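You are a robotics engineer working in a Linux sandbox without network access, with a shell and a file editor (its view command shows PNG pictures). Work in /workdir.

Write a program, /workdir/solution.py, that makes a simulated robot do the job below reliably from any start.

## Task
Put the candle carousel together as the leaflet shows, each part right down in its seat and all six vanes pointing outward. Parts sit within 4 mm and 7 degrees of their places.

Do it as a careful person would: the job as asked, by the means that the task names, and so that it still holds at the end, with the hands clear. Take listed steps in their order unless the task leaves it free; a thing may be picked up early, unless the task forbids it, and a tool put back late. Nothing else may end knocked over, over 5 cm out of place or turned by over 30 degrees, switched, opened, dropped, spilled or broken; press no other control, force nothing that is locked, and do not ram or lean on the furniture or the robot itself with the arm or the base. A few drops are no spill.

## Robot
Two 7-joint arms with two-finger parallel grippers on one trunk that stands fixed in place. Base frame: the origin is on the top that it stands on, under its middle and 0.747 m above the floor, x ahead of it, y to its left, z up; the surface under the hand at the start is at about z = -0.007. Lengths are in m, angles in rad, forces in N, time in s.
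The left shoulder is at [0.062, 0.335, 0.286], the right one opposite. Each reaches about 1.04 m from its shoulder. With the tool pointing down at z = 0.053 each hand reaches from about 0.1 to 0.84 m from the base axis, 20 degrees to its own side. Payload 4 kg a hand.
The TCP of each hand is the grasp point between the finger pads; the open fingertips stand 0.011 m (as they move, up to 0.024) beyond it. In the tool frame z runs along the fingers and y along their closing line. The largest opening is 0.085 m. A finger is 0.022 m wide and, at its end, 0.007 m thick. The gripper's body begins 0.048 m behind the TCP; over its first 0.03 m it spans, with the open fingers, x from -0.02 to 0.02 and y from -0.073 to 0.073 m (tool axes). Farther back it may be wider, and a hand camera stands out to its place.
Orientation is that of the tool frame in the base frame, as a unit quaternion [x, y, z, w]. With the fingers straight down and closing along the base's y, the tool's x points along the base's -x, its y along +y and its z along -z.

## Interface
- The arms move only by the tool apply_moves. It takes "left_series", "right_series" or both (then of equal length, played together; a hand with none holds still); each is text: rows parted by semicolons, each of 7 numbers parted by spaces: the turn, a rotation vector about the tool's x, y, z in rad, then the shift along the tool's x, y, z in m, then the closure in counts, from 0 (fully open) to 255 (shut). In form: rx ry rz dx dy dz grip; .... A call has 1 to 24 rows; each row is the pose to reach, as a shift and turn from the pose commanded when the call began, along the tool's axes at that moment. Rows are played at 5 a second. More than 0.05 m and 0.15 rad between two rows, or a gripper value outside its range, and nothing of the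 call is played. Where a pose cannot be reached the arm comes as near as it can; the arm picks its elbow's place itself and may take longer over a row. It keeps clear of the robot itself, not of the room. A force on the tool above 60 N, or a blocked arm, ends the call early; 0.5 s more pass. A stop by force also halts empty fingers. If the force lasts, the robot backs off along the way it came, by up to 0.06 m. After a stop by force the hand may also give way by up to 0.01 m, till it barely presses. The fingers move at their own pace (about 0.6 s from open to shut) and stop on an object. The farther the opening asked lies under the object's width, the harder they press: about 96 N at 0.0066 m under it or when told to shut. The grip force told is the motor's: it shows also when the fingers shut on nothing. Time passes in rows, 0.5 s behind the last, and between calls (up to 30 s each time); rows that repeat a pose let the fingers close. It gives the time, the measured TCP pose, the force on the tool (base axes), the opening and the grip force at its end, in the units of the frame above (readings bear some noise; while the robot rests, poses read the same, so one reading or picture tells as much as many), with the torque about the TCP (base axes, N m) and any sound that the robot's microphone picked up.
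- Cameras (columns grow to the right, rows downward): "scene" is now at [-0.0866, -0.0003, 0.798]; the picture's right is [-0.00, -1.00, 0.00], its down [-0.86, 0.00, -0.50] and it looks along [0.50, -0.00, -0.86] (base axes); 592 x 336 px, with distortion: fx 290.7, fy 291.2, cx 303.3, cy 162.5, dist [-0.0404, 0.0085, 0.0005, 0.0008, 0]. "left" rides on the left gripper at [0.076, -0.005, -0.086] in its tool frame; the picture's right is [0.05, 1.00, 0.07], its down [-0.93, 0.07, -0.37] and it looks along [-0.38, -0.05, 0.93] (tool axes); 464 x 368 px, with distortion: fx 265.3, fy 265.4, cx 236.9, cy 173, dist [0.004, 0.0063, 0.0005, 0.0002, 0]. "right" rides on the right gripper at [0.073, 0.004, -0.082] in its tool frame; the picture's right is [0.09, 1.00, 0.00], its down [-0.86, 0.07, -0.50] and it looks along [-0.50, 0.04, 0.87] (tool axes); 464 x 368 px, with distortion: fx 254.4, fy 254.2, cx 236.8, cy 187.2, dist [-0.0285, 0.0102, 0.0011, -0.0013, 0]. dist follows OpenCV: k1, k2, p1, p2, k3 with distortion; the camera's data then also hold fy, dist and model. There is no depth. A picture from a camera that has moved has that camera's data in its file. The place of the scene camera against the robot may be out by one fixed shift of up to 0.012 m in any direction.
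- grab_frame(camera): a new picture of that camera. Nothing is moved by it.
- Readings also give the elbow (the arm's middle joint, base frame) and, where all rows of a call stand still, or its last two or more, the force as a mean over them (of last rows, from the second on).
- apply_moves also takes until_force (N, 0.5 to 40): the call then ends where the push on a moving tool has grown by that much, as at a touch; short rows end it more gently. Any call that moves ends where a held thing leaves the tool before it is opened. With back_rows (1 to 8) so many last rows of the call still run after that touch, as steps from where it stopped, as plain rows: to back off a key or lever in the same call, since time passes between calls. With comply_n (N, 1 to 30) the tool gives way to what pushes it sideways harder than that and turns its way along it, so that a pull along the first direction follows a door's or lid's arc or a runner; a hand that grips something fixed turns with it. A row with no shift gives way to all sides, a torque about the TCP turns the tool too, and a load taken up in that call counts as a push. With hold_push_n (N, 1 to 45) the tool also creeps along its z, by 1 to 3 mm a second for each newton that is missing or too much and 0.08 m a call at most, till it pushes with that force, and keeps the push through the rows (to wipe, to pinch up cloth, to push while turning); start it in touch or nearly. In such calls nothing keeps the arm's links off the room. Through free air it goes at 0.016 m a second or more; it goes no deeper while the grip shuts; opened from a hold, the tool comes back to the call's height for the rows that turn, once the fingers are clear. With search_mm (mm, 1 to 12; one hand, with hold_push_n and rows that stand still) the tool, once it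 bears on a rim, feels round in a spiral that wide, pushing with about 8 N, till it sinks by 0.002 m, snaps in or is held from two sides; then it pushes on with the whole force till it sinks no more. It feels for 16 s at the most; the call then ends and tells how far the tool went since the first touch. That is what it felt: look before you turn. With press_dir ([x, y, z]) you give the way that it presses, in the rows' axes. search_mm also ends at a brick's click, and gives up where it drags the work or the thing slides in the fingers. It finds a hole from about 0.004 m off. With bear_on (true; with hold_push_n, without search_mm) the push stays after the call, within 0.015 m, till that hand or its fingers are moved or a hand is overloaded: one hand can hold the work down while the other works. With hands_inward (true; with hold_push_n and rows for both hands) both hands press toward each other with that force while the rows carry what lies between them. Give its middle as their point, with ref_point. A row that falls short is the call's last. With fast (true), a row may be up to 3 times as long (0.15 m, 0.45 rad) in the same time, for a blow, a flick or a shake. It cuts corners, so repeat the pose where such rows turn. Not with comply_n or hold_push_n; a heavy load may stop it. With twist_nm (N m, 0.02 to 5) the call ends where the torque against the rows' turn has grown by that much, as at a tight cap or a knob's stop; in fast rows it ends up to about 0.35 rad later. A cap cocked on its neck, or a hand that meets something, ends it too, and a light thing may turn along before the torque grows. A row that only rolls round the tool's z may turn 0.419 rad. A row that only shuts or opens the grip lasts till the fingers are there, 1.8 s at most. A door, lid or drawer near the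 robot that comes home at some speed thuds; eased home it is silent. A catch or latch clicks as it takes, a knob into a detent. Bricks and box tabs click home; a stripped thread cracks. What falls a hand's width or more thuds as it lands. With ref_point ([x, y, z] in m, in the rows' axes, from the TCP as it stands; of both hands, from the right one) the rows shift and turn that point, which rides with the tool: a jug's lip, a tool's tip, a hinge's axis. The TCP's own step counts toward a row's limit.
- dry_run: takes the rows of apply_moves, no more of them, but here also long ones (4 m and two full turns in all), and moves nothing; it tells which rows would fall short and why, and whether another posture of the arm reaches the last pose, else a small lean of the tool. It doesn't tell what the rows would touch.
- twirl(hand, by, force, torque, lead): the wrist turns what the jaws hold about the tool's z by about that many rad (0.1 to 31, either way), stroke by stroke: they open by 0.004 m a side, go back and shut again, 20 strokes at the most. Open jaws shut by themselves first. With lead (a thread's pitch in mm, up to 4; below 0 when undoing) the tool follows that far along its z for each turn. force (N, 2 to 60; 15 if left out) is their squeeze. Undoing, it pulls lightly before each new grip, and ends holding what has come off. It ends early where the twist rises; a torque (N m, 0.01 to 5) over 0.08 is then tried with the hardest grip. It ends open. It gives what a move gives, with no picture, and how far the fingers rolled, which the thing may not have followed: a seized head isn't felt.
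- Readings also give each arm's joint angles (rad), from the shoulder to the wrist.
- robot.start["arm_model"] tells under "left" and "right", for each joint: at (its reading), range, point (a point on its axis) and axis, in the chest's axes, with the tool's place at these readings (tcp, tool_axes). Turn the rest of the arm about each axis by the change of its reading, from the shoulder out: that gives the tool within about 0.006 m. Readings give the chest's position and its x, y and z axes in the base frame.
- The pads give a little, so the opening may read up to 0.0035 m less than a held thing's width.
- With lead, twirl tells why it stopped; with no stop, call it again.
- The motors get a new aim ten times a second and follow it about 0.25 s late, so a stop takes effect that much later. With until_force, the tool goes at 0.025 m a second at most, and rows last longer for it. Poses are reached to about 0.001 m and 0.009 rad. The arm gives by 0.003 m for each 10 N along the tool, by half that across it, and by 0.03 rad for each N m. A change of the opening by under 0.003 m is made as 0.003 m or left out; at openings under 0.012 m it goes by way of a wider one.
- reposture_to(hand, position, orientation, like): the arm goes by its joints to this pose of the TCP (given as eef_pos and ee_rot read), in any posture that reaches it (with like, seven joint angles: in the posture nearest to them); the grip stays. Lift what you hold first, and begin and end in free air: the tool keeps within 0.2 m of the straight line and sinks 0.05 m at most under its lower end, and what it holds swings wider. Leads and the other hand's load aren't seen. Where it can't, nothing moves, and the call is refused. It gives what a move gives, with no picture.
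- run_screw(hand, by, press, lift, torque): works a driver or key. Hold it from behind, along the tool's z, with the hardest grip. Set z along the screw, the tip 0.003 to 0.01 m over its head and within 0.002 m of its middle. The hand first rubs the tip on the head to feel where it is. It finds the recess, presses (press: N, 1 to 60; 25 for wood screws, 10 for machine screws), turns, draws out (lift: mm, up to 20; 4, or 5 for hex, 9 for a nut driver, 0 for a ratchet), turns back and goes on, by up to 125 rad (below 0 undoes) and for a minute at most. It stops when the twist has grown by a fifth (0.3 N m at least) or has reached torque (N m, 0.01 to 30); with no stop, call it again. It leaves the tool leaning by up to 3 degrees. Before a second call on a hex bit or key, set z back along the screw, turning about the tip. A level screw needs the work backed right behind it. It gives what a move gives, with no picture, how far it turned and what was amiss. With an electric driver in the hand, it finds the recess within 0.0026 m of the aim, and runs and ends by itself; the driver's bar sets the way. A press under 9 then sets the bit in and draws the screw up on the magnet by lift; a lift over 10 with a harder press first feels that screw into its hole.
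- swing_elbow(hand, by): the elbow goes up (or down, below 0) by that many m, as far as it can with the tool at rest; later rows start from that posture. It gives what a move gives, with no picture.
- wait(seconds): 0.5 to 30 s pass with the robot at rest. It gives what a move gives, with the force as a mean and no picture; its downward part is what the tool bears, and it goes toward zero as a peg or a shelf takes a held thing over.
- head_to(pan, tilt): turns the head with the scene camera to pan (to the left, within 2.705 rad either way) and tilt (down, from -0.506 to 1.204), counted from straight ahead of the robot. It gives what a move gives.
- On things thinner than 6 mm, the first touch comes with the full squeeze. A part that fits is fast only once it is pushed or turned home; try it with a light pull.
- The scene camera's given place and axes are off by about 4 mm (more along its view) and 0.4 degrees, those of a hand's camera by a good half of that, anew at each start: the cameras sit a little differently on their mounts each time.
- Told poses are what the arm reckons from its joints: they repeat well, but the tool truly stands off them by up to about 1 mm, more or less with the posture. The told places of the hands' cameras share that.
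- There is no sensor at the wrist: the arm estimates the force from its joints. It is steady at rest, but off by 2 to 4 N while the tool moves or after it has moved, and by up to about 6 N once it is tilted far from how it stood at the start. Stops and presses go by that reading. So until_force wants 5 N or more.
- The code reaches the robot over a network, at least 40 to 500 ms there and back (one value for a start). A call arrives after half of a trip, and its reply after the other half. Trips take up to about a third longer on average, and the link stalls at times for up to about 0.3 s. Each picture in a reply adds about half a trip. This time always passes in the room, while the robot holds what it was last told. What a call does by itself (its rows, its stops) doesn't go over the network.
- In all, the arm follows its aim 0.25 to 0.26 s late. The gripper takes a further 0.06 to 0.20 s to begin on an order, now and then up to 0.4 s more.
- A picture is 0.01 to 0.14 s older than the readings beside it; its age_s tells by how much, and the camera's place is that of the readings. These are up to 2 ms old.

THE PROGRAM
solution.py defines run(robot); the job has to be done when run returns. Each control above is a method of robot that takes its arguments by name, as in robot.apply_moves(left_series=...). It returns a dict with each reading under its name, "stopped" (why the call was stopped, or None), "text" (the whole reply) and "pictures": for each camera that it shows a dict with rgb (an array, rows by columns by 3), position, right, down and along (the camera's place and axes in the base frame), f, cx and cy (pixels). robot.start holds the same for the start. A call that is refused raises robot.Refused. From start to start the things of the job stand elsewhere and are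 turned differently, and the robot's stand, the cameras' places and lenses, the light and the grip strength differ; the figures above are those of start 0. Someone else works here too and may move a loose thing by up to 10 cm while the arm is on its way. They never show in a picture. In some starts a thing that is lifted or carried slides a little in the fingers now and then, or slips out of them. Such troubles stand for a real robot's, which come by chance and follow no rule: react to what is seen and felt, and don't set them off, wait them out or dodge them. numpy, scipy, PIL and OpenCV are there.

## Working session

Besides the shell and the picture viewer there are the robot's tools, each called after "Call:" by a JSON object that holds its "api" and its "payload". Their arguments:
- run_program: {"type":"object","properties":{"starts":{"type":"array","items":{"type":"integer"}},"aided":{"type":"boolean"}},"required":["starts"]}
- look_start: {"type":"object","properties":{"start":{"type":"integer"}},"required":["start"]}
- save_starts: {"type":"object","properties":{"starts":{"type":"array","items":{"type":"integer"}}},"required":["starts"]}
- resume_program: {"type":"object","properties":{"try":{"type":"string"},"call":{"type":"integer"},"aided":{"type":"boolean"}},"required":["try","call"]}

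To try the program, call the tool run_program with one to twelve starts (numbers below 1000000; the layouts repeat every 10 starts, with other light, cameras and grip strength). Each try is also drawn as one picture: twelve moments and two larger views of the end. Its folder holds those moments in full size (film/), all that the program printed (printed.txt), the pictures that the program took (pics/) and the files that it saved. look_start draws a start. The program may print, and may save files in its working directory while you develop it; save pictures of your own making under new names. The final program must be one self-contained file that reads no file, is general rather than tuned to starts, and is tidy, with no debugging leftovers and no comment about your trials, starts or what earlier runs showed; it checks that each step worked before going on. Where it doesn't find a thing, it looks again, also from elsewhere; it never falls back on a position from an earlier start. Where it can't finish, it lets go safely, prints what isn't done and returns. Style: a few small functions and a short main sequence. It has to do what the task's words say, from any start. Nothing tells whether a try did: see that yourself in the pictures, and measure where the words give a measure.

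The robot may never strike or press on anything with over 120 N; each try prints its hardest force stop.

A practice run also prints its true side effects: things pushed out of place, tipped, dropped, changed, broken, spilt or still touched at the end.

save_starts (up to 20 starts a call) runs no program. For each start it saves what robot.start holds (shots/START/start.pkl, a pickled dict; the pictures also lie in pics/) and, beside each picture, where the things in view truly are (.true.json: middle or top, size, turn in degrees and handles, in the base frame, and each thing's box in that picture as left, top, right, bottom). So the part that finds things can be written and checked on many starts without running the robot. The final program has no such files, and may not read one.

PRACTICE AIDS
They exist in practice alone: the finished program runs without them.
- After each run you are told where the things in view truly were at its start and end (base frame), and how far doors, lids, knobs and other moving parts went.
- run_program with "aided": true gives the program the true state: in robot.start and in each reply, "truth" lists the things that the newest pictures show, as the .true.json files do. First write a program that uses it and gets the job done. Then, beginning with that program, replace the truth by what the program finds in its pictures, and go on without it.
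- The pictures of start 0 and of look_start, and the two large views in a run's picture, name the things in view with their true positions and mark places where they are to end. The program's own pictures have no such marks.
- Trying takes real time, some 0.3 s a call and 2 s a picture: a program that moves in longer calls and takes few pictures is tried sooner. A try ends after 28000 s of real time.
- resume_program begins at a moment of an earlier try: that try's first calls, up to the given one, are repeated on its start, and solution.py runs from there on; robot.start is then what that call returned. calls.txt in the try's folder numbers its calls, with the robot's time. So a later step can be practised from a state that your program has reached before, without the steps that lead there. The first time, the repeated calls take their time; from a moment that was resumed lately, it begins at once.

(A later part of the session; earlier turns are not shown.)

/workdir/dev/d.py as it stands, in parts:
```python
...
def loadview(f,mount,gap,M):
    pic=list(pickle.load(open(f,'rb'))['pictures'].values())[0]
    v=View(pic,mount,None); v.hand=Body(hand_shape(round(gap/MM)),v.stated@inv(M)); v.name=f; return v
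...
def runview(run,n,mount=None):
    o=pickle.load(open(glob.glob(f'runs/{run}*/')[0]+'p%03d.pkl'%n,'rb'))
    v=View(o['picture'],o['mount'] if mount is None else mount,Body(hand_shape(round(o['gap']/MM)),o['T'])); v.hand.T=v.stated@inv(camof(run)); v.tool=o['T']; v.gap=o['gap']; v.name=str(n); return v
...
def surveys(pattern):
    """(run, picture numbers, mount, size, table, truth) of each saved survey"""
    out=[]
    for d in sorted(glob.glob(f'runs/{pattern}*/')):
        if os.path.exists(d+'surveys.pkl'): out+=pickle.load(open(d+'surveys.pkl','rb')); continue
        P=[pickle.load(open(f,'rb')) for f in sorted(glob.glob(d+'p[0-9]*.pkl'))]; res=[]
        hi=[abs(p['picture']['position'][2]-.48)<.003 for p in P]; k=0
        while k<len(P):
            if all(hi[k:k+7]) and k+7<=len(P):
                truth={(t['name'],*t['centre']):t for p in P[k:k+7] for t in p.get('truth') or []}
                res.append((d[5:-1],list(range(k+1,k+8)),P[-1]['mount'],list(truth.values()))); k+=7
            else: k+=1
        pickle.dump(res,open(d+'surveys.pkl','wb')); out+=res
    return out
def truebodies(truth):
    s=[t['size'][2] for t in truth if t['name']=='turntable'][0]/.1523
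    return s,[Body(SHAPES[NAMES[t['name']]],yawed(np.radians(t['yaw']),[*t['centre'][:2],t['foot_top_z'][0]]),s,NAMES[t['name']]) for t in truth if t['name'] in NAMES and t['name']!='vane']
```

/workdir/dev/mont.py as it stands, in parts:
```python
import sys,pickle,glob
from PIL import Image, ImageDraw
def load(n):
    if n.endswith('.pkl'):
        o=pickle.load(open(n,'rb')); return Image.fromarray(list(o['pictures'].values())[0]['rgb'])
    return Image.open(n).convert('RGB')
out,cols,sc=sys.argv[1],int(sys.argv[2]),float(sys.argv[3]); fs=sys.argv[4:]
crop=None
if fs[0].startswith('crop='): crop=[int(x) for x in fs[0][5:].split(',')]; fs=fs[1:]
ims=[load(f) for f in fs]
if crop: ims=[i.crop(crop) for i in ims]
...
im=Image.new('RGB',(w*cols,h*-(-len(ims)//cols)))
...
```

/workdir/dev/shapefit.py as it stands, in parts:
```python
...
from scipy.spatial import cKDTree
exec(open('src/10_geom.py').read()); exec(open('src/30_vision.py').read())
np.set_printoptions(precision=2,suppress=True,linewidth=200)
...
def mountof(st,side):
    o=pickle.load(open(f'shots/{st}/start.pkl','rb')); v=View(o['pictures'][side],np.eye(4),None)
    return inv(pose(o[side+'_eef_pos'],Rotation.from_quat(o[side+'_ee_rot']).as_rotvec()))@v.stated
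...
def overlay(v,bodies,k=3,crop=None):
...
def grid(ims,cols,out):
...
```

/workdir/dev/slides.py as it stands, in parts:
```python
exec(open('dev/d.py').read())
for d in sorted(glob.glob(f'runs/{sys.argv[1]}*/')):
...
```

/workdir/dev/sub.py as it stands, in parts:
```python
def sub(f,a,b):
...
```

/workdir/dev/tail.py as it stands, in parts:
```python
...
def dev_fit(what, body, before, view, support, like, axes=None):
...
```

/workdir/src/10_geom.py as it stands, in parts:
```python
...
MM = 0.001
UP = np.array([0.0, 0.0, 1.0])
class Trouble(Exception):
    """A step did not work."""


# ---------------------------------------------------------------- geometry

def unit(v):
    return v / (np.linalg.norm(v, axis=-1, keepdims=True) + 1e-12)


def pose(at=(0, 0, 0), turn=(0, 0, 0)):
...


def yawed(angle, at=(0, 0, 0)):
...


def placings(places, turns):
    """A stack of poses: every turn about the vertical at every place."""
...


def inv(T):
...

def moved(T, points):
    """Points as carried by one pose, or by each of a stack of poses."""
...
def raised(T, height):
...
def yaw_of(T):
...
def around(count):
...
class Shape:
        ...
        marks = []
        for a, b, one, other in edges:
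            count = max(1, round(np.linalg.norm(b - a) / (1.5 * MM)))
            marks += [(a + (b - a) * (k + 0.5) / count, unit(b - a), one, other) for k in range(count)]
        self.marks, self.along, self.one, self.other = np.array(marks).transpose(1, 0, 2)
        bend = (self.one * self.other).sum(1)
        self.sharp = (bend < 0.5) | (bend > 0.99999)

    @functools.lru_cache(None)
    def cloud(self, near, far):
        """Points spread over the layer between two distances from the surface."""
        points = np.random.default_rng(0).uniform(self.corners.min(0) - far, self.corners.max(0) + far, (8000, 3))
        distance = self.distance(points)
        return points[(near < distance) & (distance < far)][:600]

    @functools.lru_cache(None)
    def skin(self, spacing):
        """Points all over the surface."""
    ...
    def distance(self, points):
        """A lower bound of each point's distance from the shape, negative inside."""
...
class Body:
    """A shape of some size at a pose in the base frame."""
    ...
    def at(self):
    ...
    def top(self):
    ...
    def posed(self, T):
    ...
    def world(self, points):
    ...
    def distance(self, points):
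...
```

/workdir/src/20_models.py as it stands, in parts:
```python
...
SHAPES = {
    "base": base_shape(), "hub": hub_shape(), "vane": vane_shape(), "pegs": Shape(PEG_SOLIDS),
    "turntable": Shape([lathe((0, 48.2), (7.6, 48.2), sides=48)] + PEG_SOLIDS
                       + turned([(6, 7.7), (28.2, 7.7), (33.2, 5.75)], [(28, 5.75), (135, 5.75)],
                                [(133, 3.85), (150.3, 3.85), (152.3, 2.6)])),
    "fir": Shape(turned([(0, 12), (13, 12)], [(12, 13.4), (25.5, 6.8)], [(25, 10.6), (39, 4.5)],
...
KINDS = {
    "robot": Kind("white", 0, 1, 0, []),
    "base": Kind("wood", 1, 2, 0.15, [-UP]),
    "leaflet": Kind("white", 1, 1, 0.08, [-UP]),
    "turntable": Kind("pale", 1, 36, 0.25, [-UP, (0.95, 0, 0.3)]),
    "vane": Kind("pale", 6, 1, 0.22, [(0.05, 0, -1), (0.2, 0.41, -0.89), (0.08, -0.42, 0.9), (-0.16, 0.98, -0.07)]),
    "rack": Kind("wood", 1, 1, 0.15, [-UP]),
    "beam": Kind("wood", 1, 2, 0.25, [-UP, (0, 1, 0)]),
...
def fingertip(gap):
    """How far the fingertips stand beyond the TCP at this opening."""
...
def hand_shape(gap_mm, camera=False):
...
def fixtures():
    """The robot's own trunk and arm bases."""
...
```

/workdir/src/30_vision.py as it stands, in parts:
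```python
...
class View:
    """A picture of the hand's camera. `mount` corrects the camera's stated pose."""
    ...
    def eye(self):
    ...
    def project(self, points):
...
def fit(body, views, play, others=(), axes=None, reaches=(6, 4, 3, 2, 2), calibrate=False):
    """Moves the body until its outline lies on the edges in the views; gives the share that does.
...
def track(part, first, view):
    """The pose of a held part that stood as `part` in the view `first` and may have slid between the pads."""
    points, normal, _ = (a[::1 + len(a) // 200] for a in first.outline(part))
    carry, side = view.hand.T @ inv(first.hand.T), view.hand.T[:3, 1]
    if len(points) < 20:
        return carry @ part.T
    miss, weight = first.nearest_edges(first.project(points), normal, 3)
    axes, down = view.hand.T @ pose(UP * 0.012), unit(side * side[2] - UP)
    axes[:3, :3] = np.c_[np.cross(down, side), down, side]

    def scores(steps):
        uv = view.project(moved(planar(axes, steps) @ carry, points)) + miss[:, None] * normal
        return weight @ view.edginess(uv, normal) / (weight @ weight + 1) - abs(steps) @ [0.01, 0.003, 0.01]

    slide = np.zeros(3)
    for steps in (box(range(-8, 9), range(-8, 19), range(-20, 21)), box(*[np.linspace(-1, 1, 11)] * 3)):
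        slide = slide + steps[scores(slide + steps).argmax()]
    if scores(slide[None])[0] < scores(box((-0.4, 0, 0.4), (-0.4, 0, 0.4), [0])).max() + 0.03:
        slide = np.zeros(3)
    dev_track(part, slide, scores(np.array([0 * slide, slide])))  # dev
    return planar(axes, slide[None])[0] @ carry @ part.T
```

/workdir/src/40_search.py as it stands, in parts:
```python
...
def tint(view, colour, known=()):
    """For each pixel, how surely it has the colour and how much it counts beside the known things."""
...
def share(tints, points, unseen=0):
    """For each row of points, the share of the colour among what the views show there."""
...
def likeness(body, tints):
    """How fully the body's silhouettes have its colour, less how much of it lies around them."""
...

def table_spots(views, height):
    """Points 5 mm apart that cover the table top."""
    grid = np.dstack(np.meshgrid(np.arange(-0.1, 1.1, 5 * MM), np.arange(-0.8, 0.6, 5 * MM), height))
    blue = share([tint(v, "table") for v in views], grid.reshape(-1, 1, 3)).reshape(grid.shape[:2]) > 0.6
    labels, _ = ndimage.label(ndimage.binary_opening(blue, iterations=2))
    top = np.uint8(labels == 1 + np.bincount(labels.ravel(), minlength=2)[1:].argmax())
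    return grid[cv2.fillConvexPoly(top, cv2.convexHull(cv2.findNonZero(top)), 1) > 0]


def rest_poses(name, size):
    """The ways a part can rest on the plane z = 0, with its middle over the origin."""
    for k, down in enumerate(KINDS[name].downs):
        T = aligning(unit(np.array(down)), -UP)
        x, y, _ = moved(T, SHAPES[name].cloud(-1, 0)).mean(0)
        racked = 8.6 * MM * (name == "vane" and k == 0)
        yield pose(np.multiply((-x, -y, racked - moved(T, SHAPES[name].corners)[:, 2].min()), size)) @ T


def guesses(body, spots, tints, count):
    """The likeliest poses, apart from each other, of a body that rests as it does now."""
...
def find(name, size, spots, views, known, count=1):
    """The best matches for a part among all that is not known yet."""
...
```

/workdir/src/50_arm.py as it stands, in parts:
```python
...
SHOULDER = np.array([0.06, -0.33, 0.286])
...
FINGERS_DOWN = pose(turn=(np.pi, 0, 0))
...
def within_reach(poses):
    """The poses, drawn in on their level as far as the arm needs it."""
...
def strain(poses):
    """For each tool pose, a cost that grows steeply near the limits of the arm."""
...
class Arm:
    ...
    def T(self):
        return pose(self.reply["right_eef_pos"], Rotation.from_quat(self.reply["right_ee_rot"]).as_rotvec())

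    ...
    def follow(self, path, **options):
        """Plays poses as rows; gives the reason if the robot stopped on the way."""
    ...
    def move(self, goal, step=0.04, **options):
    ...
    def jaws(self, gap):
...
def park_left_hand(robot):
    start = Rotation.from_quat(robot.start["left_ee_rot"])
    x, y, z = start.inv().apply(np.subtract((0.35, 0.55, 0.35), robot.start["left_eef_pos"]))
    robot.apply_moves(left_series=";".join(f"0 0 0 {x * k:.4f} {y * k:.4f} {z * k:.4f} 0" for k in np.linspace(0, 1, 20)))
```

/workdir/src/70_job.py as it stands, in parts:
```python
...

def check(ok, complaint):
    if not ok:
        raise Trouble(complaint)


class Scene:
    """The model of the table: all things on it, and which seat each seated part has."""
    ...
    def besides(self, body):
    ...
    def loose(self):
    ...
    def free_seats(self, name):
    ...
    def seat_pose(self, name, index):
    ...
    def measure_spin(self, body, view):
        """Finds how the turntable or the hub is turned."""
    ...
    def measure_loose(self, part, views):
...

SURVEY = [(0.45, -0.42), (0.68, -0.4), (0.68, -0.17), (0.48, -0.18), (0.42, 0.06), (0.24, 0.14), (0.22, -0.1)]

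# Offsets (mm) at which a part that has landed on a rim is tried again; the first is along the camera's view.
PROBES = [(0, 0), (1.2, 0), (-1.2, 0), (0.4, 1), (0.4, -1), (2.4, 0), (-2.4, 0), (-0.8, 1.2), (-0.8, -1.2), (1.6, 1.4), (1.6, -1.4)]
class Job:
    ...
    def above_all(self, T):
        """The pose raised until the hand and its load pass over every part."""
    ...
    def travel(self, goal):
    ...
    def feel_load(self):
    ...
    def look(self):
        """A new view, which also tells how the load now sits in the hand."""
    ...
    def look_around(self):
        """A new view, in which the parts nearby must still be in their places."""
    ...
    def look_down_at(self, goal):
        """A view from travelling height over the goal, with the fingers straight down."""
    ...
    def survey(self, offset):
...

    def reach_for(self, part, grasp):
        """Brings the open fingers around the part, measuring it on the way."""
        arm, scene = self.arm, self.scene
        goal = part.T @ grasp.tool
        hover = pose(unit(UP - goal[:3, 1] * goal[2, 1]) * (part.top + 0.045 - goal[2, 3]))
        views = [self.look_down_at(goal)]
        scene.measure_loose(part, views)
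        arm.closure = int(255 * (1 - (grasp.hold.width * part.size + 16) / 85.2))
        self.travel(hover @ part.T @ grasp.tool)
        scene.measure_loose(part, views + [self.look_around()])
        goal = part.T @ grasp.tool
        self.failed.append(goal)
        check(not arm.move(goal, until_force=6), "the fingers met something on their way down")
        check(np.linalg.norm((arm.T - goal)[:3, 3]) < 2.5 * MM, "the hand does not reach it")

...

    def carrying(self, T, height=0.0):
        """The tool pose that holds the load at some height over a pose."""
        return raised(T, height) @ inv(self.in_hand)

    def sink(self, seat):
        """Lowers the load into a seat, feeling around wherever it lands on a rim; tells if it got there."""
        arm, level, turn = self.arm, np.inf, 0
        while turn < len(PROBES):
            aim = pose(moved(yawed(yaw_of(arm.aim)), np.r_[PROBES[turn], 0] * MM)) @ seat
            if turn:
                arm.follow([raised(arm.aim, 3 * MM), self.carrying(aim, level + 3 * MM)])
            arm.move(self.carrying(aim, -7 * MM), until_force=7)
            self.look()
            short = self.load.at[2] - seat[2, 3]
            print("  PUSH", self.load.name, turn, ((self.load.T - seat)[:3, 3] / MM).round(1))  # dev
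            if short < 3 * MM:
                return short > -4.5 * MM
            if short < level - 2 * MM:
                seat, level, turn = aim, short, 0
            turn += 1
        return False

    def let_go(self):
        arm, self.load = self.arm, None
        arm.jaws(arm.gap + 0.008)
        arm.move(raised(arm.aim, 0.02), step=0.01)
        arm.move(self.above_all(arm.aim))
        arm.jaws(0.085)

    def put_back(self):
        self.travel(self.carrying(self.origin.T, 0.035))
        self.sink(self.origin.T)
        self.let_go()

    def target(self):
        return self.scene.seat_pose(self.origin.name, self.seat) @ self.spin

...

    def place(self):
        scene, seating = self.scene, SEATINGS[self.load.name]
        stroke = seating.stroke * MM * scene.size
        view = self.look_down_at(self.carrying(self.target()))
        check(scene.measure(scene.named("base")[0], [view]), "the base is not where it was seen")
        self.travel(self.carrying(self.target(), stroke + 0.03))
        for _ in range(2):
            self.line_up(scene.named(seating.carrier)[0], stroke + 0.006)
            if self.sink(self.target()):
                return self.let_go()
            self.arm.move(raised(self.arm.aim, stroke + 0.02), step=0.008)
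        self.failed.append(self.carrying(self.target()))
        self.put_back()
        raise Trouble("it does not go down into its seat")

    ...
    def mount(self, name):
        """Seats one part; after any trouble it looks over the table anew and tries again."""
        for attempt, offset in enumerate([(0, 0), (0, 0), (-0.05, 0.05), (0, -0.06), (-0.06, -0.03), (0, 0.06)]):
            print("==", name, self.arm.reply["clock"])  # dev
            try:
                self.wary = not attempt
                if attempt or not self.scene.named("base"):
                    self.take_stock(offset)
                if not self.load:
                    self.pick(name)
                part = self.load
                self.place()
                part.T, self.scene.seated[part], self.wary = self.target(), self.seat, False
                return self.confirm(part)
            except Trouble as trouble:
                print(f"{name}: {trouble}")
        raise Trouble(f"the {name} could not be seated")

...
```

View /workdir/v/a.png

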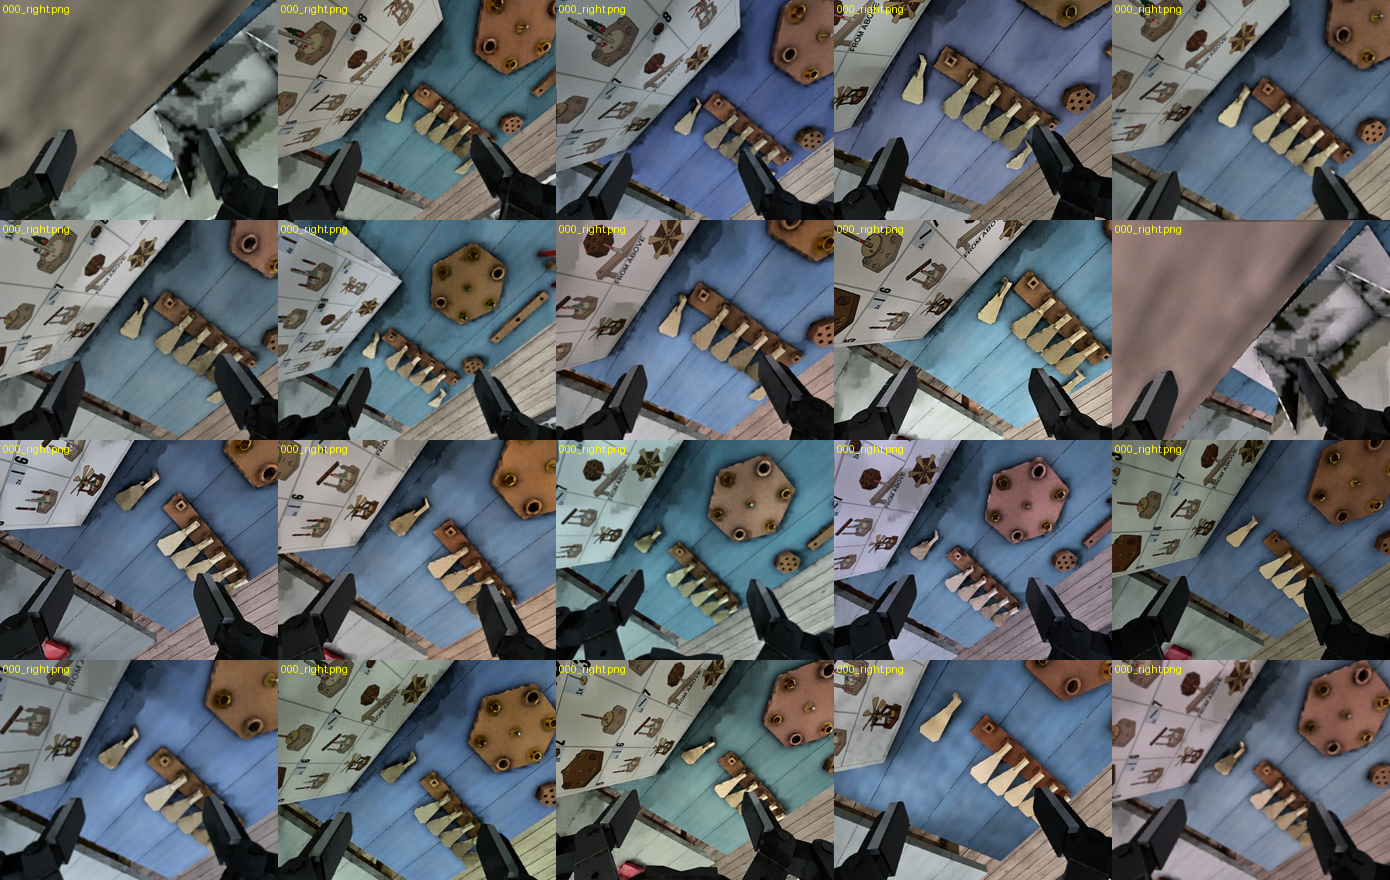

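```bash
cd /workdir && export OMP_NUM_THREADS=1 OPENBLAS_NUM_THREADS=1 && cat > /tmp/a.py <<'E'
exec(open('dev/d.py').read())
ims=[]
for d in sorted(glob.glob('shots/10??'),key=lambda s:s[::-1]):
    o=pickle.load(open(d+'/start.pkl','rb'))
    print(d,o['right_eef_pos'],o['left_eef_pos'],np.round(o['pictures']['right']['position'],3).tolist())
    for cam,p in (('right',(0.52,-0.45,0)),('scene',(0.765,-0.228,0)))[:1+(d[-1]=='5')]:
        v=View(o['pictures'][cam],np.eye(4),None); u=v.project(np.array(p)); r=int(.075*v.focal[0]/np.linalg.norm(v.eye-p))
        im=cv2.resize(cv2.getRectSubPix(v.rgb,(2*r,2*r),tuple(map(float,u))),(200,200),interpolation=cv2.INTER_CUBIC); cv2.putText(im,d[-4:],(3,16),0,.5,(255,255,0),1); ims.append(im)
grid(ims,8,'v/a.png')
E
python /tmp/a.py; python dev/mont.py v/b.png 2 1.3 shots/1005/pics/000_scene.png shots/1095/pics/000_scene.png; python -c "
import json
for s in (1005,1025,1045):
  print([t for t in json.load(open(f'shots/{s}/pics/000_scene.true.json')) if t['name']=='vane' and t['centre'][0]>.74])"
```

```text
shots/1005 [0.2746, -0.7429, 0.2963] [0.5419, 0.0421, 0.304] [0.19, -0.739, 0.382]
shots/1015 [0.4329, -0.4177, 0.2936] [0.5762, 0.0141, 0.2634] [0.357, -0.424, 0.376]
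shots/1025 [0.453, -0.4559, 0.2595] [0.4563, 0.0546, 0.2471] [0.374, -0.455, 0.347]
shots/1035 [0.4693, -0.3555, 0.2704] [0.3753, 0.0177, 0.2597] [0.387, -0.35, 0.356]
shots/1045 [0.471, -0.4379, 0.3236] [0.4542, 0.0704, 0.2676] [0.393, -0.438, 0.409]
shots/1055 [0.4335, -0.4355, 0.3062] [0.3763, -0.0005, 0.2429] [0.358, -0.435, 0.39]
shots/1065 [0.3577, -0.2888, 0.338] [0.5422, 0.0296, 0.3339] [0.274, -0.289, 0.423]
shots/1075 [0.4851, -0.3983, 0.2476] [0.4559, 0.0613, 0.2494] [0.404, -0.397, 0.333]
shots/1085 [0.5256, -0.5039, 0.2675] [0.3744, 0.0374, 0.2785] [0.448, -0.503, 0.352]
shots/1095 [0.2754, -0.7431, 0.2861] [0.5435, -0.0176, 0.314] [0.193, -0.741, 0.369]
shots/1006 [0.5336, -0.4624, 0.2896] [0.5392, 0.0665, 0.3013] [0.451, -0.459, 0.374]
shots/1016 [0.4951, -0.4326, 0.2896] [0.5417, 0.0474, 0.2879] [0.417, -0.432, 0.375]
shots/1026 [0.4401, -0.319, 0.2917] [0.5435, -0.0044, 0.2995] [0.362, -0.319, 0.378]
shots/1036 [0.4269, -0.3368, 0.303] [0.5425, 0.0183, 0.2855] [0.35, -0.334, 0.387]
shots/1046 [0.446, -0.4407, 0.3336] [0.5351, 0.0941, 0.2664] [0.364, -0.438, 0.421]
shots/1056 [0.4816, -0.4121, 0.2377] [0.5383, 0.0734, 0.2923] [0.399, -0.408, 0.321]
shots/1066 [0.4378, -0.4209, 0.3294] [0.4547, 0.0699, 0.2442] [0.357, -0.424, 0.415]
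shots/1076 [0.4656, -0.4708, 0.3052] [0.5384, 0.0715, 0.3362] [0.388, -0.467, 0.39]
shots/1086 [0.534, -0.4255, 0.2697] [0.5431, 0.0112, 0.2886] [0.458, -0.428, 0.353]
shots/1096 [0.4401, -0.4089, 0.318] [0.5379, 0.0803, 0.3019] [0.362, -0.404, 0.404]Traceback (most recent call last):
  File "<string>", line 4, in <module>
    print([t for t in json.load(open(f'shots/{s}/pics/000_scene.true.json')) if t['name']=='vane' and t['centre'][0]>.74])
                                                                                ~^^^^^^^^
TypeError: string indices must be integers, not 'str'
```

View /workdir/v/a.png

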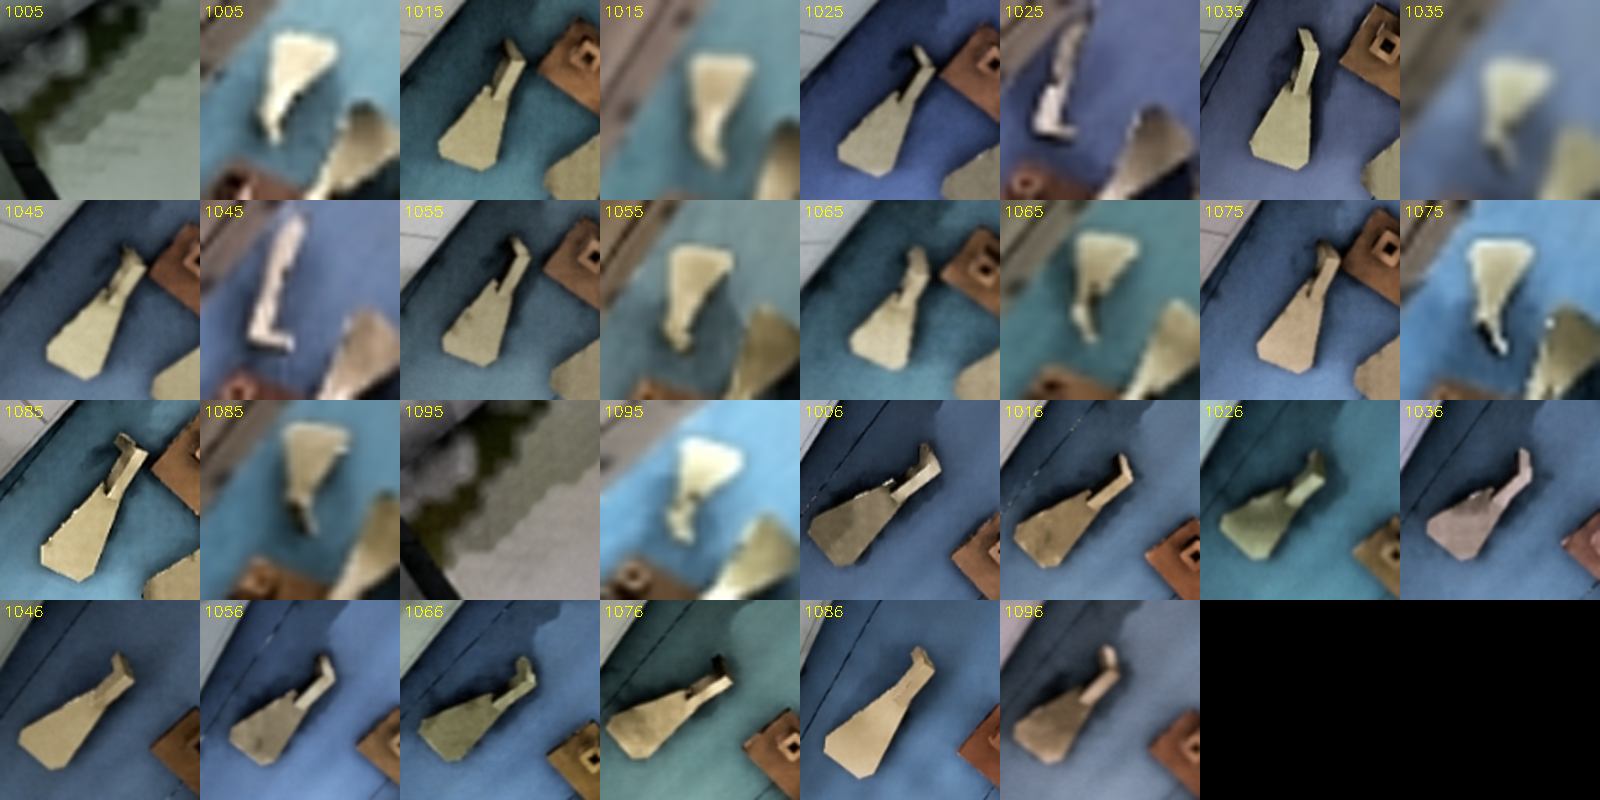

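View /workdir/v/b.png

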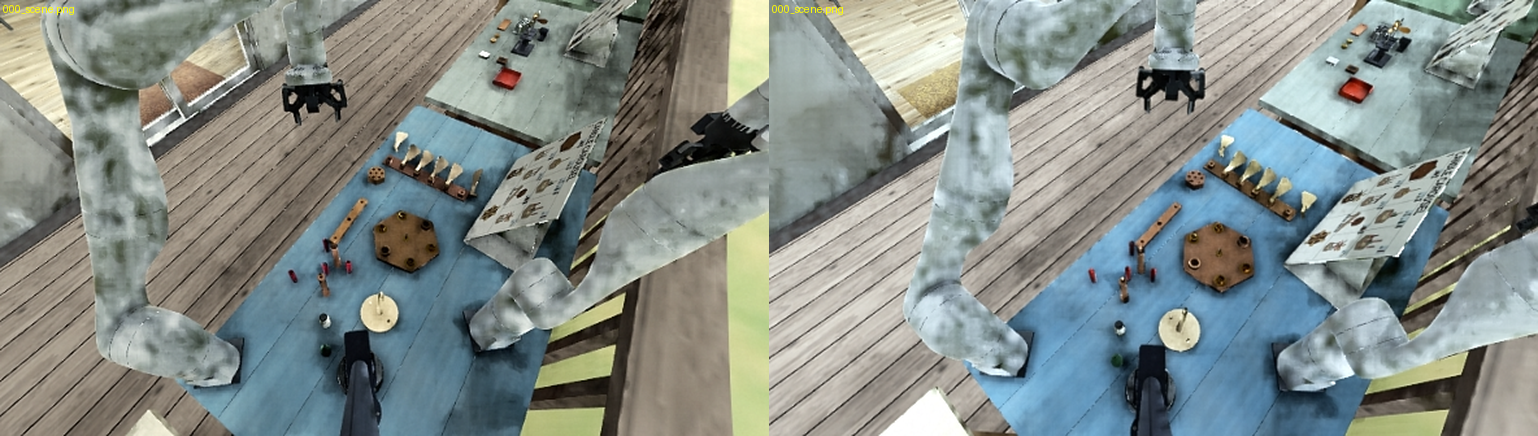

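```bash
cd /workdir && cat dev/sub.py && cat dev/rest.py | head -40 && cp -r src /tmp/src_011 && cat > src/60_plan.py <<'E'
# ---------------------------------------------------------------- choosing a grasp

# Where the pads take each part (mm), its width there, how far the fingertips reach past that point,
# and how the hand is turned about the part's z and then about its x (degrees).
Hold = collections.namedtuple("Hold", "point width reach yaw roll", defaults=(0, 0))
HOLDS = {
    "turntable": [Hold((0, 0, 112), 11.5, 16), Hold((0, 0, 60), 11.5, 14)],
    "fir": [Hold((0, 0, 12), 26.5, 6), Hold((0, 0, 12), 26.5, 3.5)],
    "snowman": [Hold((0, 0, 12), 24.6, 6), Hold((0, 0, 12), 24.6, 3.5)],
    "candle": [Hold((0, 0, 42), 12.8, 16), Hold((0, 0, 42), 12.8, -3)],
    "post": [Hold((0, 0, 90), 17, 18), Hold((0, 0, 72), 16, 0)],
    "beam": [Hold((x, 0, 5.5), 25, 3.5) for x in (0, -30, 30, -55, 55)],
    "hub": [Hold((0, 0, 14), 55.6, 9, 90)],
    "vane": [Hold((x, 0, 5.6), width, 3.6, yaw, roll) for yaw in (0, 180)
             for x, width, roll in ((13, 9.6, 0), (24, 11.3, 90), (24, 11.3, -90))],
}
# Holds across the edges of a vane's stem, good for carrying it but too vague for seating it.
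ROUGH_HOLDS = {"vane": [Hold((16, 0, 5.6), 12.4, 3.6, 0, roll) for roll in np.degrees(around(16))]}
TOO_COSTLY = 40
Plan = collections.namedtuple("Plan", "cost part tool hold goal spin")


def way_out(T):
    """The direction along the pads in which a hand at this pose leaves: up, or back if it is rolled over."""
    side, along = T[:3, 1], T[:3, 2]
    return unit(UP - side * side[2] - along * side[2] ** 2)


class Room:
    """A map of the heights around a place, for judging how near the hand comes to things."""

    def __init__(self, centre, bodies, table):
        self.centre, self.tall = centre, [b for b in bodies if b.name in ("robot", "leaflet")]
        tops = [np.full((800, 800), table + 2.2 * MM, np.float32)]
        solids = [b.world(s) for b in bodies for s in b.shape.solids if b not in self.tall]
        for corners in sorted(solids, key=lambda c: c[:, 2].max()):
            cv2.fillConvexPoly(tops[0], cv2.convexHull(self.cells(corners)), corners[:, 2].max())
        for grow in (2, 2, 4, 6, 10):
            tops.append(cv2.dilate(tops[-1], cv2.getStructuringElement(cv2.MORPH_ELLIPSE, (2 * grow + 1,) * 2)))
        self.tops = np.dstack(tops)

    def cells(self, points):
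        return np.int32((points[:, :2] - self.centre[:2]) / MM + 400.5)

    def crowding(self, hand, T):
        points = moved(T, hand.skin(6 * MM))
        (x, y), z = self.cells(points).clip(0, 799).T, points[:, 2]
        headroom = np.minimum(0.2 * (z - z.min()) - 1.5 * MM, 8 * MM)
        gaps = np.array([body.distance(moved(T, hand.skin(0.04))).min() for body in self.tall])
        return (((z - headroom)[:, None] < self.tops[y, x]).any(0) @ [50, 3, 1.5, 0.8, 0.3, 0.1]
                + sum(8 * np.maximum(1 - gaps / 0.05, 0) ** 2 + 50 * (gaps < 0)))

    def costs(self, gap_mm, poses, failed):
        """For each tool pose, how awkward it is to come down to it; poses like the failed ones cost more."""
        cost = strain(poses) + 0.2 * (strain(raised(poses, 0.06)) + strain(within_reach(raised(poses, 0.18))))
        for T in failed:
            cost += 5 * np.exp(-(((poses - T) * [1, 1, 1, 20]) ** 2).sum((1, 2)))
        for k in np.flatnonzero(cost < TOO_COSTLY):
            cost[k] += self.crowding(hand_shape(round(gap_mm), camera=True), poses[k])
        return cost


def grasps_on(part, holds):
    """Tool poses in the part's frame that hold it, each with a cost for being odd."""
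    for hold, pitch in itertools.product(holds, np.radians(range(-60, 61, 10))):
        lift = max(0, hold.reach * np.cos(pitch) + 11.5 * abs(np.sin(pitch)) + 2 - hold.point[2])
        tool = (pose(np.multiply(hold.point, MM * part.size), np.radians((hold.roll, 0, 0)))
                @ yawed(np.radians(180 + hold.yaw), UP * lift * MM) @ FINGERS_DOWN @ pose(turn=(0, pitch, 0))
                @ pose(UP * (hold.reach * MM - fingertip(hold.width * MM))))
        if min(Body(hand_shape(round(hold.width + 3), camera=True), tool).distance(part.shape.marks[::5] * part.size)) > 0:
            yield 2 * abs(pitch) + 1.5 * (hold != HOLDS[part.name][0]) + abs(hold.point[0]) / 20 + hold.yaw / 120, tool, hold


def plans(part, holds, goals, bodies, table, failed):
    """Ways to take a part from where it lies to one of the goal poses."""
    spins = placings([(0, 0, 0)], around(KINDS[part.name].symmetry))
    ends = np.vstack([goal @ spins for goal in goals])
    here, there = Room(part.at, bodies, table), Room(goals[0][:3, 3], bodies, table)
    for cost, tool, hold in grasps_on(part, holds):
        taking = cost + here.costs(hold.width + 16, part.T @ spins @ tool, failed)
        if taking.min() < TOO_COSTLY:
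            total = taking.min() + there.costs(hold.width + 8, ends @ tool, failed) + 8 * (1 - ends[:, 2, 2])
            first, (goal, last) = spins[taking.argmin()], divmod(total.argmin(), len(spins))
            if total.min() < TOO_COSTLY:
                yield Plan(total.min(), part, first @ tool, hold, goal, spins[last] @ inv(first))


def layings(part, spot):
    """Poses just over a spot on the table from which a part settles the right way up, or on its side."""
    tilts = [pose(turn=(0, 0.1, 0)) @ pose(turn=(roll, 0, 0)) for roll in (-0.35, 0.35, -0.7, 0.7, -1.7, 1.7)]
    for tilt in tilts if part.name == "vane" else [pose()]:
        height = 2 * MM - moved(tilt, part.shape.corners * part.size)[:, 2].min()
        yield from placings([spot + UP * height], around(12)[:1 + 11 // KINDS[part.name].symmetry]) @ tilt
E
```

```text
def sub(f,a,b):
    s=open(f).read(); assert s.count(a)==1,(f,a,s.count(a)); open(f,'w').write(s.replace(a,b))
exec(open('dev/d.py').read())
for n in ('vane','turntable','fir','snowman','post','candle','hub','beam'):
    s=SHAPES[n]; P=np.random.default_rng(0).uniform(s.corners.min(0),s.corners.max(0),(60000,3)); c=P[s.distance(P)<0].mean(0); h=ConvexHull(s.corners)
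    d=-(h.equations[:,:3]@c+h.equations[:,3]); foot=c+d[:,None]*h.equations[:,:3]; ok=(foot@h.equations[:,:3].T+h.equations[:,3]).max(1)<1e-7
    print(n,c/MM); seen=set()
    for e,dd in zip(h.equations[ok],d[ok]):
        k=tuple(e.round(3)) if n=='vane' else (round(e[2],2),round(e[3],3))
        if k not in seen: seen.add(k); print('   ',e[:3].round(3),round(e[3]/MM,1),'com h',round(dd/MM,1),'tilt',round(np.degrees(np.arccos(-e[2]))))
```

```bash
cd /workdir && export OMP_NUM_THREADS=1 OPENBLAS_NUM_THREADS=1 && python - <<'E'
exec(open('dev/sub.py').read())
f='src/60_plan.py'
s=open(f).read()
a=s.index('def grasps_on'); b=s.index('def layings')
s=s[:a]+'''def grasps_on(part, holds):
    """Tool poses in the part's frame that hold it; upright ones and earlier holds cost less."""
    for pitch, (rank, hold) in itertools.product(sorted(np.radians(range(-60, 61, 10)), key=abs), enumerate(holds)):
        lift = max(0, hold.reach * np.cos(pitch) + 11.5 * abs(np.sin(pitch)) + 2 - hold.point[2])
        tool = (pose(np.multiply(hold.point, MM * part.size), np.radians((hold.roll, 0, 0)))
                @ yawed(np.radians(180 + hold.yaw), UP * lift * MM) @ FINGERS_DOWN @ pose(turn=(0, pitch, 0))
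                @ pose(UP * (hold.reach * MM - fingertip(hold.width * MM))))
        if min(Body(hand_shape(round(hold.width + 3), camera=True), tool).distance(part.shape.marks[::5] * part.size)) > 0:
            yield 2 * abs(pitch) + min(1.5 * rank, 4), tool, hold


def best_plan(part, holds, goals, bodies, table, failed):
    """The roomiest way to take a part from where it lies to one of the goal poses."""
    spins = placings([(0, 0, 0)], around(KINDS[part.name].symmetry))
    ends, best = np.vstack([goal @ spins for goal in goals]), Plan()
    here, there = Room(part.at, bodies, table), Room(goals[0][:3, 3], bodies, table)
    for cost, tool, hold in grasps_on(part, holds):
        taking = cost + here.costs(hold.width + 16, part.T @ spins @ tool, failed)
        if taking.min() < best.cost:
            total = taking.min() + there.costs(hold.width + 8, ends @ tool, failed) + 8 * (1 - ends[:, 2, 2])
            first, (goal, last) = spins[taking.argmin()], divmod(total.argmin(), len(spins))
            if total.min() < best.cost:
                best = Plan(total.min(), part, first @ tool, hold, goal, spins[last] @ inv(first))
    return best


'''+s[b:]
s=s.replace('"cost part tool hold goal spin")','"cost part tool hold goal spin", defaults=[TOO_COSTLY] + [None] * 5)').replace('(-0.35, 0.35, -0.7, 0.7, -1.7, 1.7)','(-0.35, -0.7, 0.6, -1.7, 1.7)')
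a=s.index('def way_out'); b=s.index('class Room')
wo=s[a:b]; s=s[:a]+s[b:]
open(f,'w').write(s)
sub('src/20_models.py','@functools.lru_cache(None)\ndef hand_shape',wo+'@functools.lru_cache(None)\ndef hand_shape')
sub('src/20_models.py','''[(0.05, 0, -1), (0.2, 0.41, -0.89), (0.08, -0.42, 0.9), (-0.16, 0.98, -0.07)]),''','''[(0.05, 0, -1), (0.2, 0.41, -0.89), (0.08, -0.42, 0.9),
                                      (-0.16, 0.98, -0.07), (-0.16, -0.98, -0.07)]),''')
sub('src/30_vision.py','unit(side * side[2] - UP)','-way_out(view.hand.T)')
f='src/40_search.py'
s=open(f).read()
a=s.index('def table_spots'); b=s.index('def rest_poses')
s=s[:a]+'''def bare_table(views, height):
    """A grid of points 5 mm apart at the table's height, and which of them show the bare top."""
    grid = np.dstack(np.meshgrid(np.arange(-0.1, 1.1, 5 * MM), np.arange(-0.8, 0.6, 5 * MM), height))
    blue = share([tint(v, "table") for v in views], grid.reshape(-1, 1, 3)).reshape(grid.shape[:2]) > 0.6
    labels, _ = ndimage.label(ndimage.binary_opening(blue, iterations=2))
    return grid, np.uint8(labels == 1 + np.bincount(labels.ravel(), minlength=2)[1:].argmax())


def table_spots(views, height):
    grid, bare = bare_table(views, height)
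    check(bare.any(), "the table is not found")
    return grid[cv2.fillConvexPoly(bare, cv2.convexHull(cv2.findNonZero(bare)), 1) > 0]


def free_spot(views, height):
    """The spot in easy reach that has the most bare table around it."""
    grid, bare = bare_table(views, height)
    handy = abs(np.linalg.norm((grid - SHOULDER)[..., :2], axis=2) - 0.5) < 0.12
    return grid[handy][ndimage.distance_transform_edt(bare)[handy].argmax()]


'''+s[b:]
open(f,'w').write(s)
f='src/70_job.py'
sub(f,'''def check(ok, complaint):
    if not ok:
        raise Trouble(complaint)


''','')
sub('src/10_geom.py','''    """A step did not work."""
''','''    """A step did not work."""


def check(ok, complaint):
    if not ok:
        raise Trouble(complaint)
''')
s=open(f).read()
a=s.index('    def reach_for'); b=s.index('    def carrying')
s=s[:a]+'''    def choose(self, parts, holds, goals):
        """The best plan for any of the parts; one on its side goes first, as it needs most room at its seat."""
        plans = [best_plan(b, holds, goals, self.scene.besides(b), self.scene.table, self.failed) for b in parts]
        print("  plan", np.round([p.cost for p in plans], 1))  # dev
        return min((p for p in plans if p.part), key=lambda p: p.cost + 25 * abs(p.part.T[2, 2]), default=None)

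    def reach_for(self, plan):
        """Brings the open fingers around the part, measuring it on the way."""
        arm, scene, part = self.arm, self.scene, plan.part
        goal = part.T @ plan.tool
        self.failed.append(goal)
        views = [self.look_down_at(goal)]
        scene.measure_loose(part, views)
        arm.closure = int(255 * (1 - (plan.hold.width * part.size + 16) / 85.2))
        self.travel(pose(way_out(goal) * (part.top + 0.045 - goal[2, 3])) @ part.T @ plan.tool)
        scene.measure_loose(part, views + [self.look_around()])
        goal = part.T @ plan.tool
        check(not arm.move(goal, until_force=6), "the fingers met something on their way down")
        check(np.linalg.norm((arm.T - goal)[:3, 3]) < 2.5 * MM, "the hand does not reach it")

    def grip(self, plan):
        """Shuts the fingers, measures how the part sits in them, and lifts it."""
        arm, part, width = self.arm, plan.part, plan.hold.width * MM * plan.part.size
        arm.jaws(0)
        print("  gap", arm.gap, round(width, 4), plan.hold)  # dev
        if abs(arm.gap - width) > 3.5 * MM:
            arm.jaws(max(arm.gap, width) + 0.012)
            raise Trouble("the fingers did not get it")
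        self.failed.pop()
        view = arm.look()
        side = view.hand.T[:3, 1]
        part.T = pose(side * (side @ (view.hand.T - part.T @ plan.tool)[:3, 3])) @ part.T
        before = part.T  # dev
        fit(part, [view], (0.7, 0.3, 0.4, 0.3, 0.3, 0.7), axes=view.hand.T @ pose(UP * 0.01), reaches=(4, 3, 2, 2))
        dev_fit("gripped", part, before, view, 0, 0, arm.T)  # dev
        self.load, self.in_hand, self.home = part, inv(view.hand.T) @ part.T, part.T
        self.origin, self.first_view, self.held_gap = part.posed(part.T), view, arm.gap
        arm.move(raised(arm.aim, 0.025), step=0.008)

    def pick(self, name):
        """Takes up a part for one of its free seats or, if no grasp suits any, to lay it down anew."""
        scene, free = self.scene, self.scene.free_seats(name)
        parts = [b for b in scene.loose() if b.name == name]
        check(parts, "none is found")
        if name == "hub":
            scene.measure_spin(parts[0], self.look_down_at(pose(parts[0].at) @ FINGERS_DOWN))
        plan = direct = self.choose(parts, HOLDS[name], [scene.seat_pose(name, i) for i in free])
        if not direct:
            homes = list(layings(parts[0], free_spot(self.survey((0, 0)), scene.table)))
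            plan = self.choose(parts, HOLDS[name] + ROUGH_HOLDS.get(name, []), homes)
            check(plan, "there is no room to take it")
        self.reach_for(plan)
        self.grip(plan)
        if direct:
            self.seat, self.spin = free[plan.goal], plan.spin
        else:
            self.seat, self.home = None, homes[plan.goal] @ plan.spin

'''+s[b:]
a=s.index('    def sink'); b=s.index('    def target')
s=s[:a]+'''    def sink(self, seat):
        """Lowers the load into a seat, feeling around wherever it lands on a rim; tells if it got there."""
        arm, level, turn = self.arm, np.inf, 0
        while turn < len(PROBES):
            aim = pose(moved(yawed(yaw_of(arm.aim)), np.r_[PROBES[turn], 0] * MM)) @ seat
            if turn:
                self.look()
                arm.follow([raised(arm.aim, 3 * MM), self.carrying(aim, level + 3 * MM)])
            arm.move(self.carrying(aim, -7 * MM), until_force=7)
            self.feel_load()
            short = (arm.T @ self.in_hand - seat)[2, 3]
            print("  PUSH", self.load.name, turn, ((arm.T @ self.in_hand - seat)[:3, 3] / MM).round(1))  # dev
            if short < 3 * MM:
                return short > -4.5 * MM
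            if short < level - 2 * MM:
                seat, level, turn = aim, short, 0
            turn += 1
        return False

    def let_go(self):
        arm, self.load = self.arm, None
        arm.jaws(arm.gap + 0.008)
        arm.move(pose(way_out(arm.aim) * 0.03) @ arm.aim, step=0.01)
        arm.move(self.above_all(arm.aim))
        arm.jaws(0.085)

    def set_down(self):
        self.travel(self.carrying(self.home, 0.035))
        self.arm.move(self.carrying(self.home), until_force=7)
        self.let_go()

'''+s[b:]
s=s.replace('self.put_back()','self.set_down()')
s=s.replace('''    def place(self):
''','''    def place(self):
        if self.seat is None:
            self.set_down()
            raise Trouble("it had to be laid down anew")
''')
s=s.replace('''enumerate([(0, 0), (0, 0), (-0.05, 0.05), (0, -0.06), (-0.06, -0.03), (0, 0.06)])''','enumerate(RETRIES)')
s=s.replace('''(0.24, 0.14), (0.22, -0.1)]
''','''(0.24, 0.14), (0.22, -0.1)]
RETRIES = [(0, 0), (0, 0), (-0.05, 0.05), (0, -0.06), (0, 0), (-0.06, -0.03), (0, 0.06), (0, 0)]
''')
open(f,'w').write(s)
E
python dev/rest.py | head -12; grep -n "def hand_shape" -B1 dev/shapefit.py | head -3
```

```text
vane [42.98 -0.08  4.57]
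    [ 0.19  0.41 -0.89] -15.4 com h 11.2 tilt 27
    [ 0.09 -0.42  0.9 ] -14.8 com h 7.0 tilt 155
    [-0.16  0.98 -0.07] -5.5 com h 12.6 tilt 86
    [ 1. -0.  0.] -99.7 com h 56.7 tilt 90
    [-1. -0.  0.] -4.8 com h 47.8 tilt 90
turntable [-0.75  0.5  18.11]
    [ 0.94 -0.19  0.3 ] -48.2 com h 43.6 tilt 107
    [ 0.  0. -1.] 0.0 com h 18.1 tilt 0
    [-0.  0.  1.] -152.3 com h 134.2 tilt 180
fir [-0.   -0.02 18.64]
    [-0.98 -0.13  0.17] -15.1 com h 12.0 tilt 100
4-np.set_printoptions(precision=2,suppress=True,linewidth=200)
5:def hand_shape(gap):
```

```bash
cd /workdir && export OMP_NUM_THREADS=1 OPENBLAS_NUM_THREADS=1 && cat > /tmp/a.py <<'E'
exec(open('dev/d.py').read())
ims=[]
S=surveys('011_start56'); size,B=truebodies(S[0][3])
for run,ns,m,truth in (S[0],S[2],S[3]):
    V=[runview(run,n,m.copy()) for n in ns]; spots=table_spots(V,B[0].at[2]); known=fixtures()
    known+=find('leaflet',1.0,spots,V,known)
    spots=spots[np.linalg.norm(spots[:,:2]-(.52,-.46),axis=1)<.06]
    tints=[tint(v,'pale',known) for v in V]; res=[]
    for k,rest in enumerate(rest_poses('vane',size)):
        T=next(guesses(Body(SHAPES['vane'],rest,size,'vane'),spots,tints,1)); b=Body(SHAPES['vane'],T,size,'vane')
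        s=fit(b,V,(4,4,1,0,0,5),known,reaches=(5,4,3,2)); l=likeness(b,tints); print(k,round(l,2),round(s,2),round(l*s**.5,2),b.at/MM); res.append((l*s**.5,b))
    b=max(res,key=lambda r:r[0])[1]
    ims+=[overlay(v,[b],4,(400,400)) for v in V[:4]]
grid(ims,4,'v/a.png')
E
python /tmp/a.py
```

```text
found leaflet [ 456. -453.  -13.][0.61 0.57] [ 572. -599.   -7.][0.32 0.1 ]
0 0.55 0.25 0.28 [ 506.07 -418.77   12.27]
1 0.61 0.24 0.3 [ 503.7  -423.65    7.76]
2 0.6 0.32 0.34 [ 504.67 -422.04    5.92]
3 0.78 0.58 0.6 [ 498.08 -426.32   -4.29]
4 0.66 0.36 0.39 [ 505.23 -419.     -4.16]
found leaflet [ 438. -459.   -8.][0.56 0.14] [ 502. -477.   -9.][0.52 0.1 ]
0 0.56 0.25 0.28 [ 505.   -419.85   11.81]
1 0.61 0.24 0.3 [ 504.31 -424.03    7.39]
2 0.58 0.32 0.33 [ 504.27 -421.76    5.55]
3 0.78 0.6 0.61 [ 498.14 -426.35   -4.15]
4 0.67 0.38 0.41 [ 505.33 -418.98   -4.01]
found leaflet [ 439. -466.  -14.][0.65 0.2 ] [ 497. -489.  -10.][0.45 0.11]
0 0.57 0.23 0.27 [ 505.59 -417.74   14.59]
1 0.59 0.26 0.3 [ 503.36 -423.99    6.52]
2 0.58 0.24 0.28 [ 509.91 -429.1     5.23]
3 0.64 0.61 0.5 [ 497.98 -426.5    -4.18]
4 0.76 0.37 0.46 [ 505.23 -419.56   -3.89]
```

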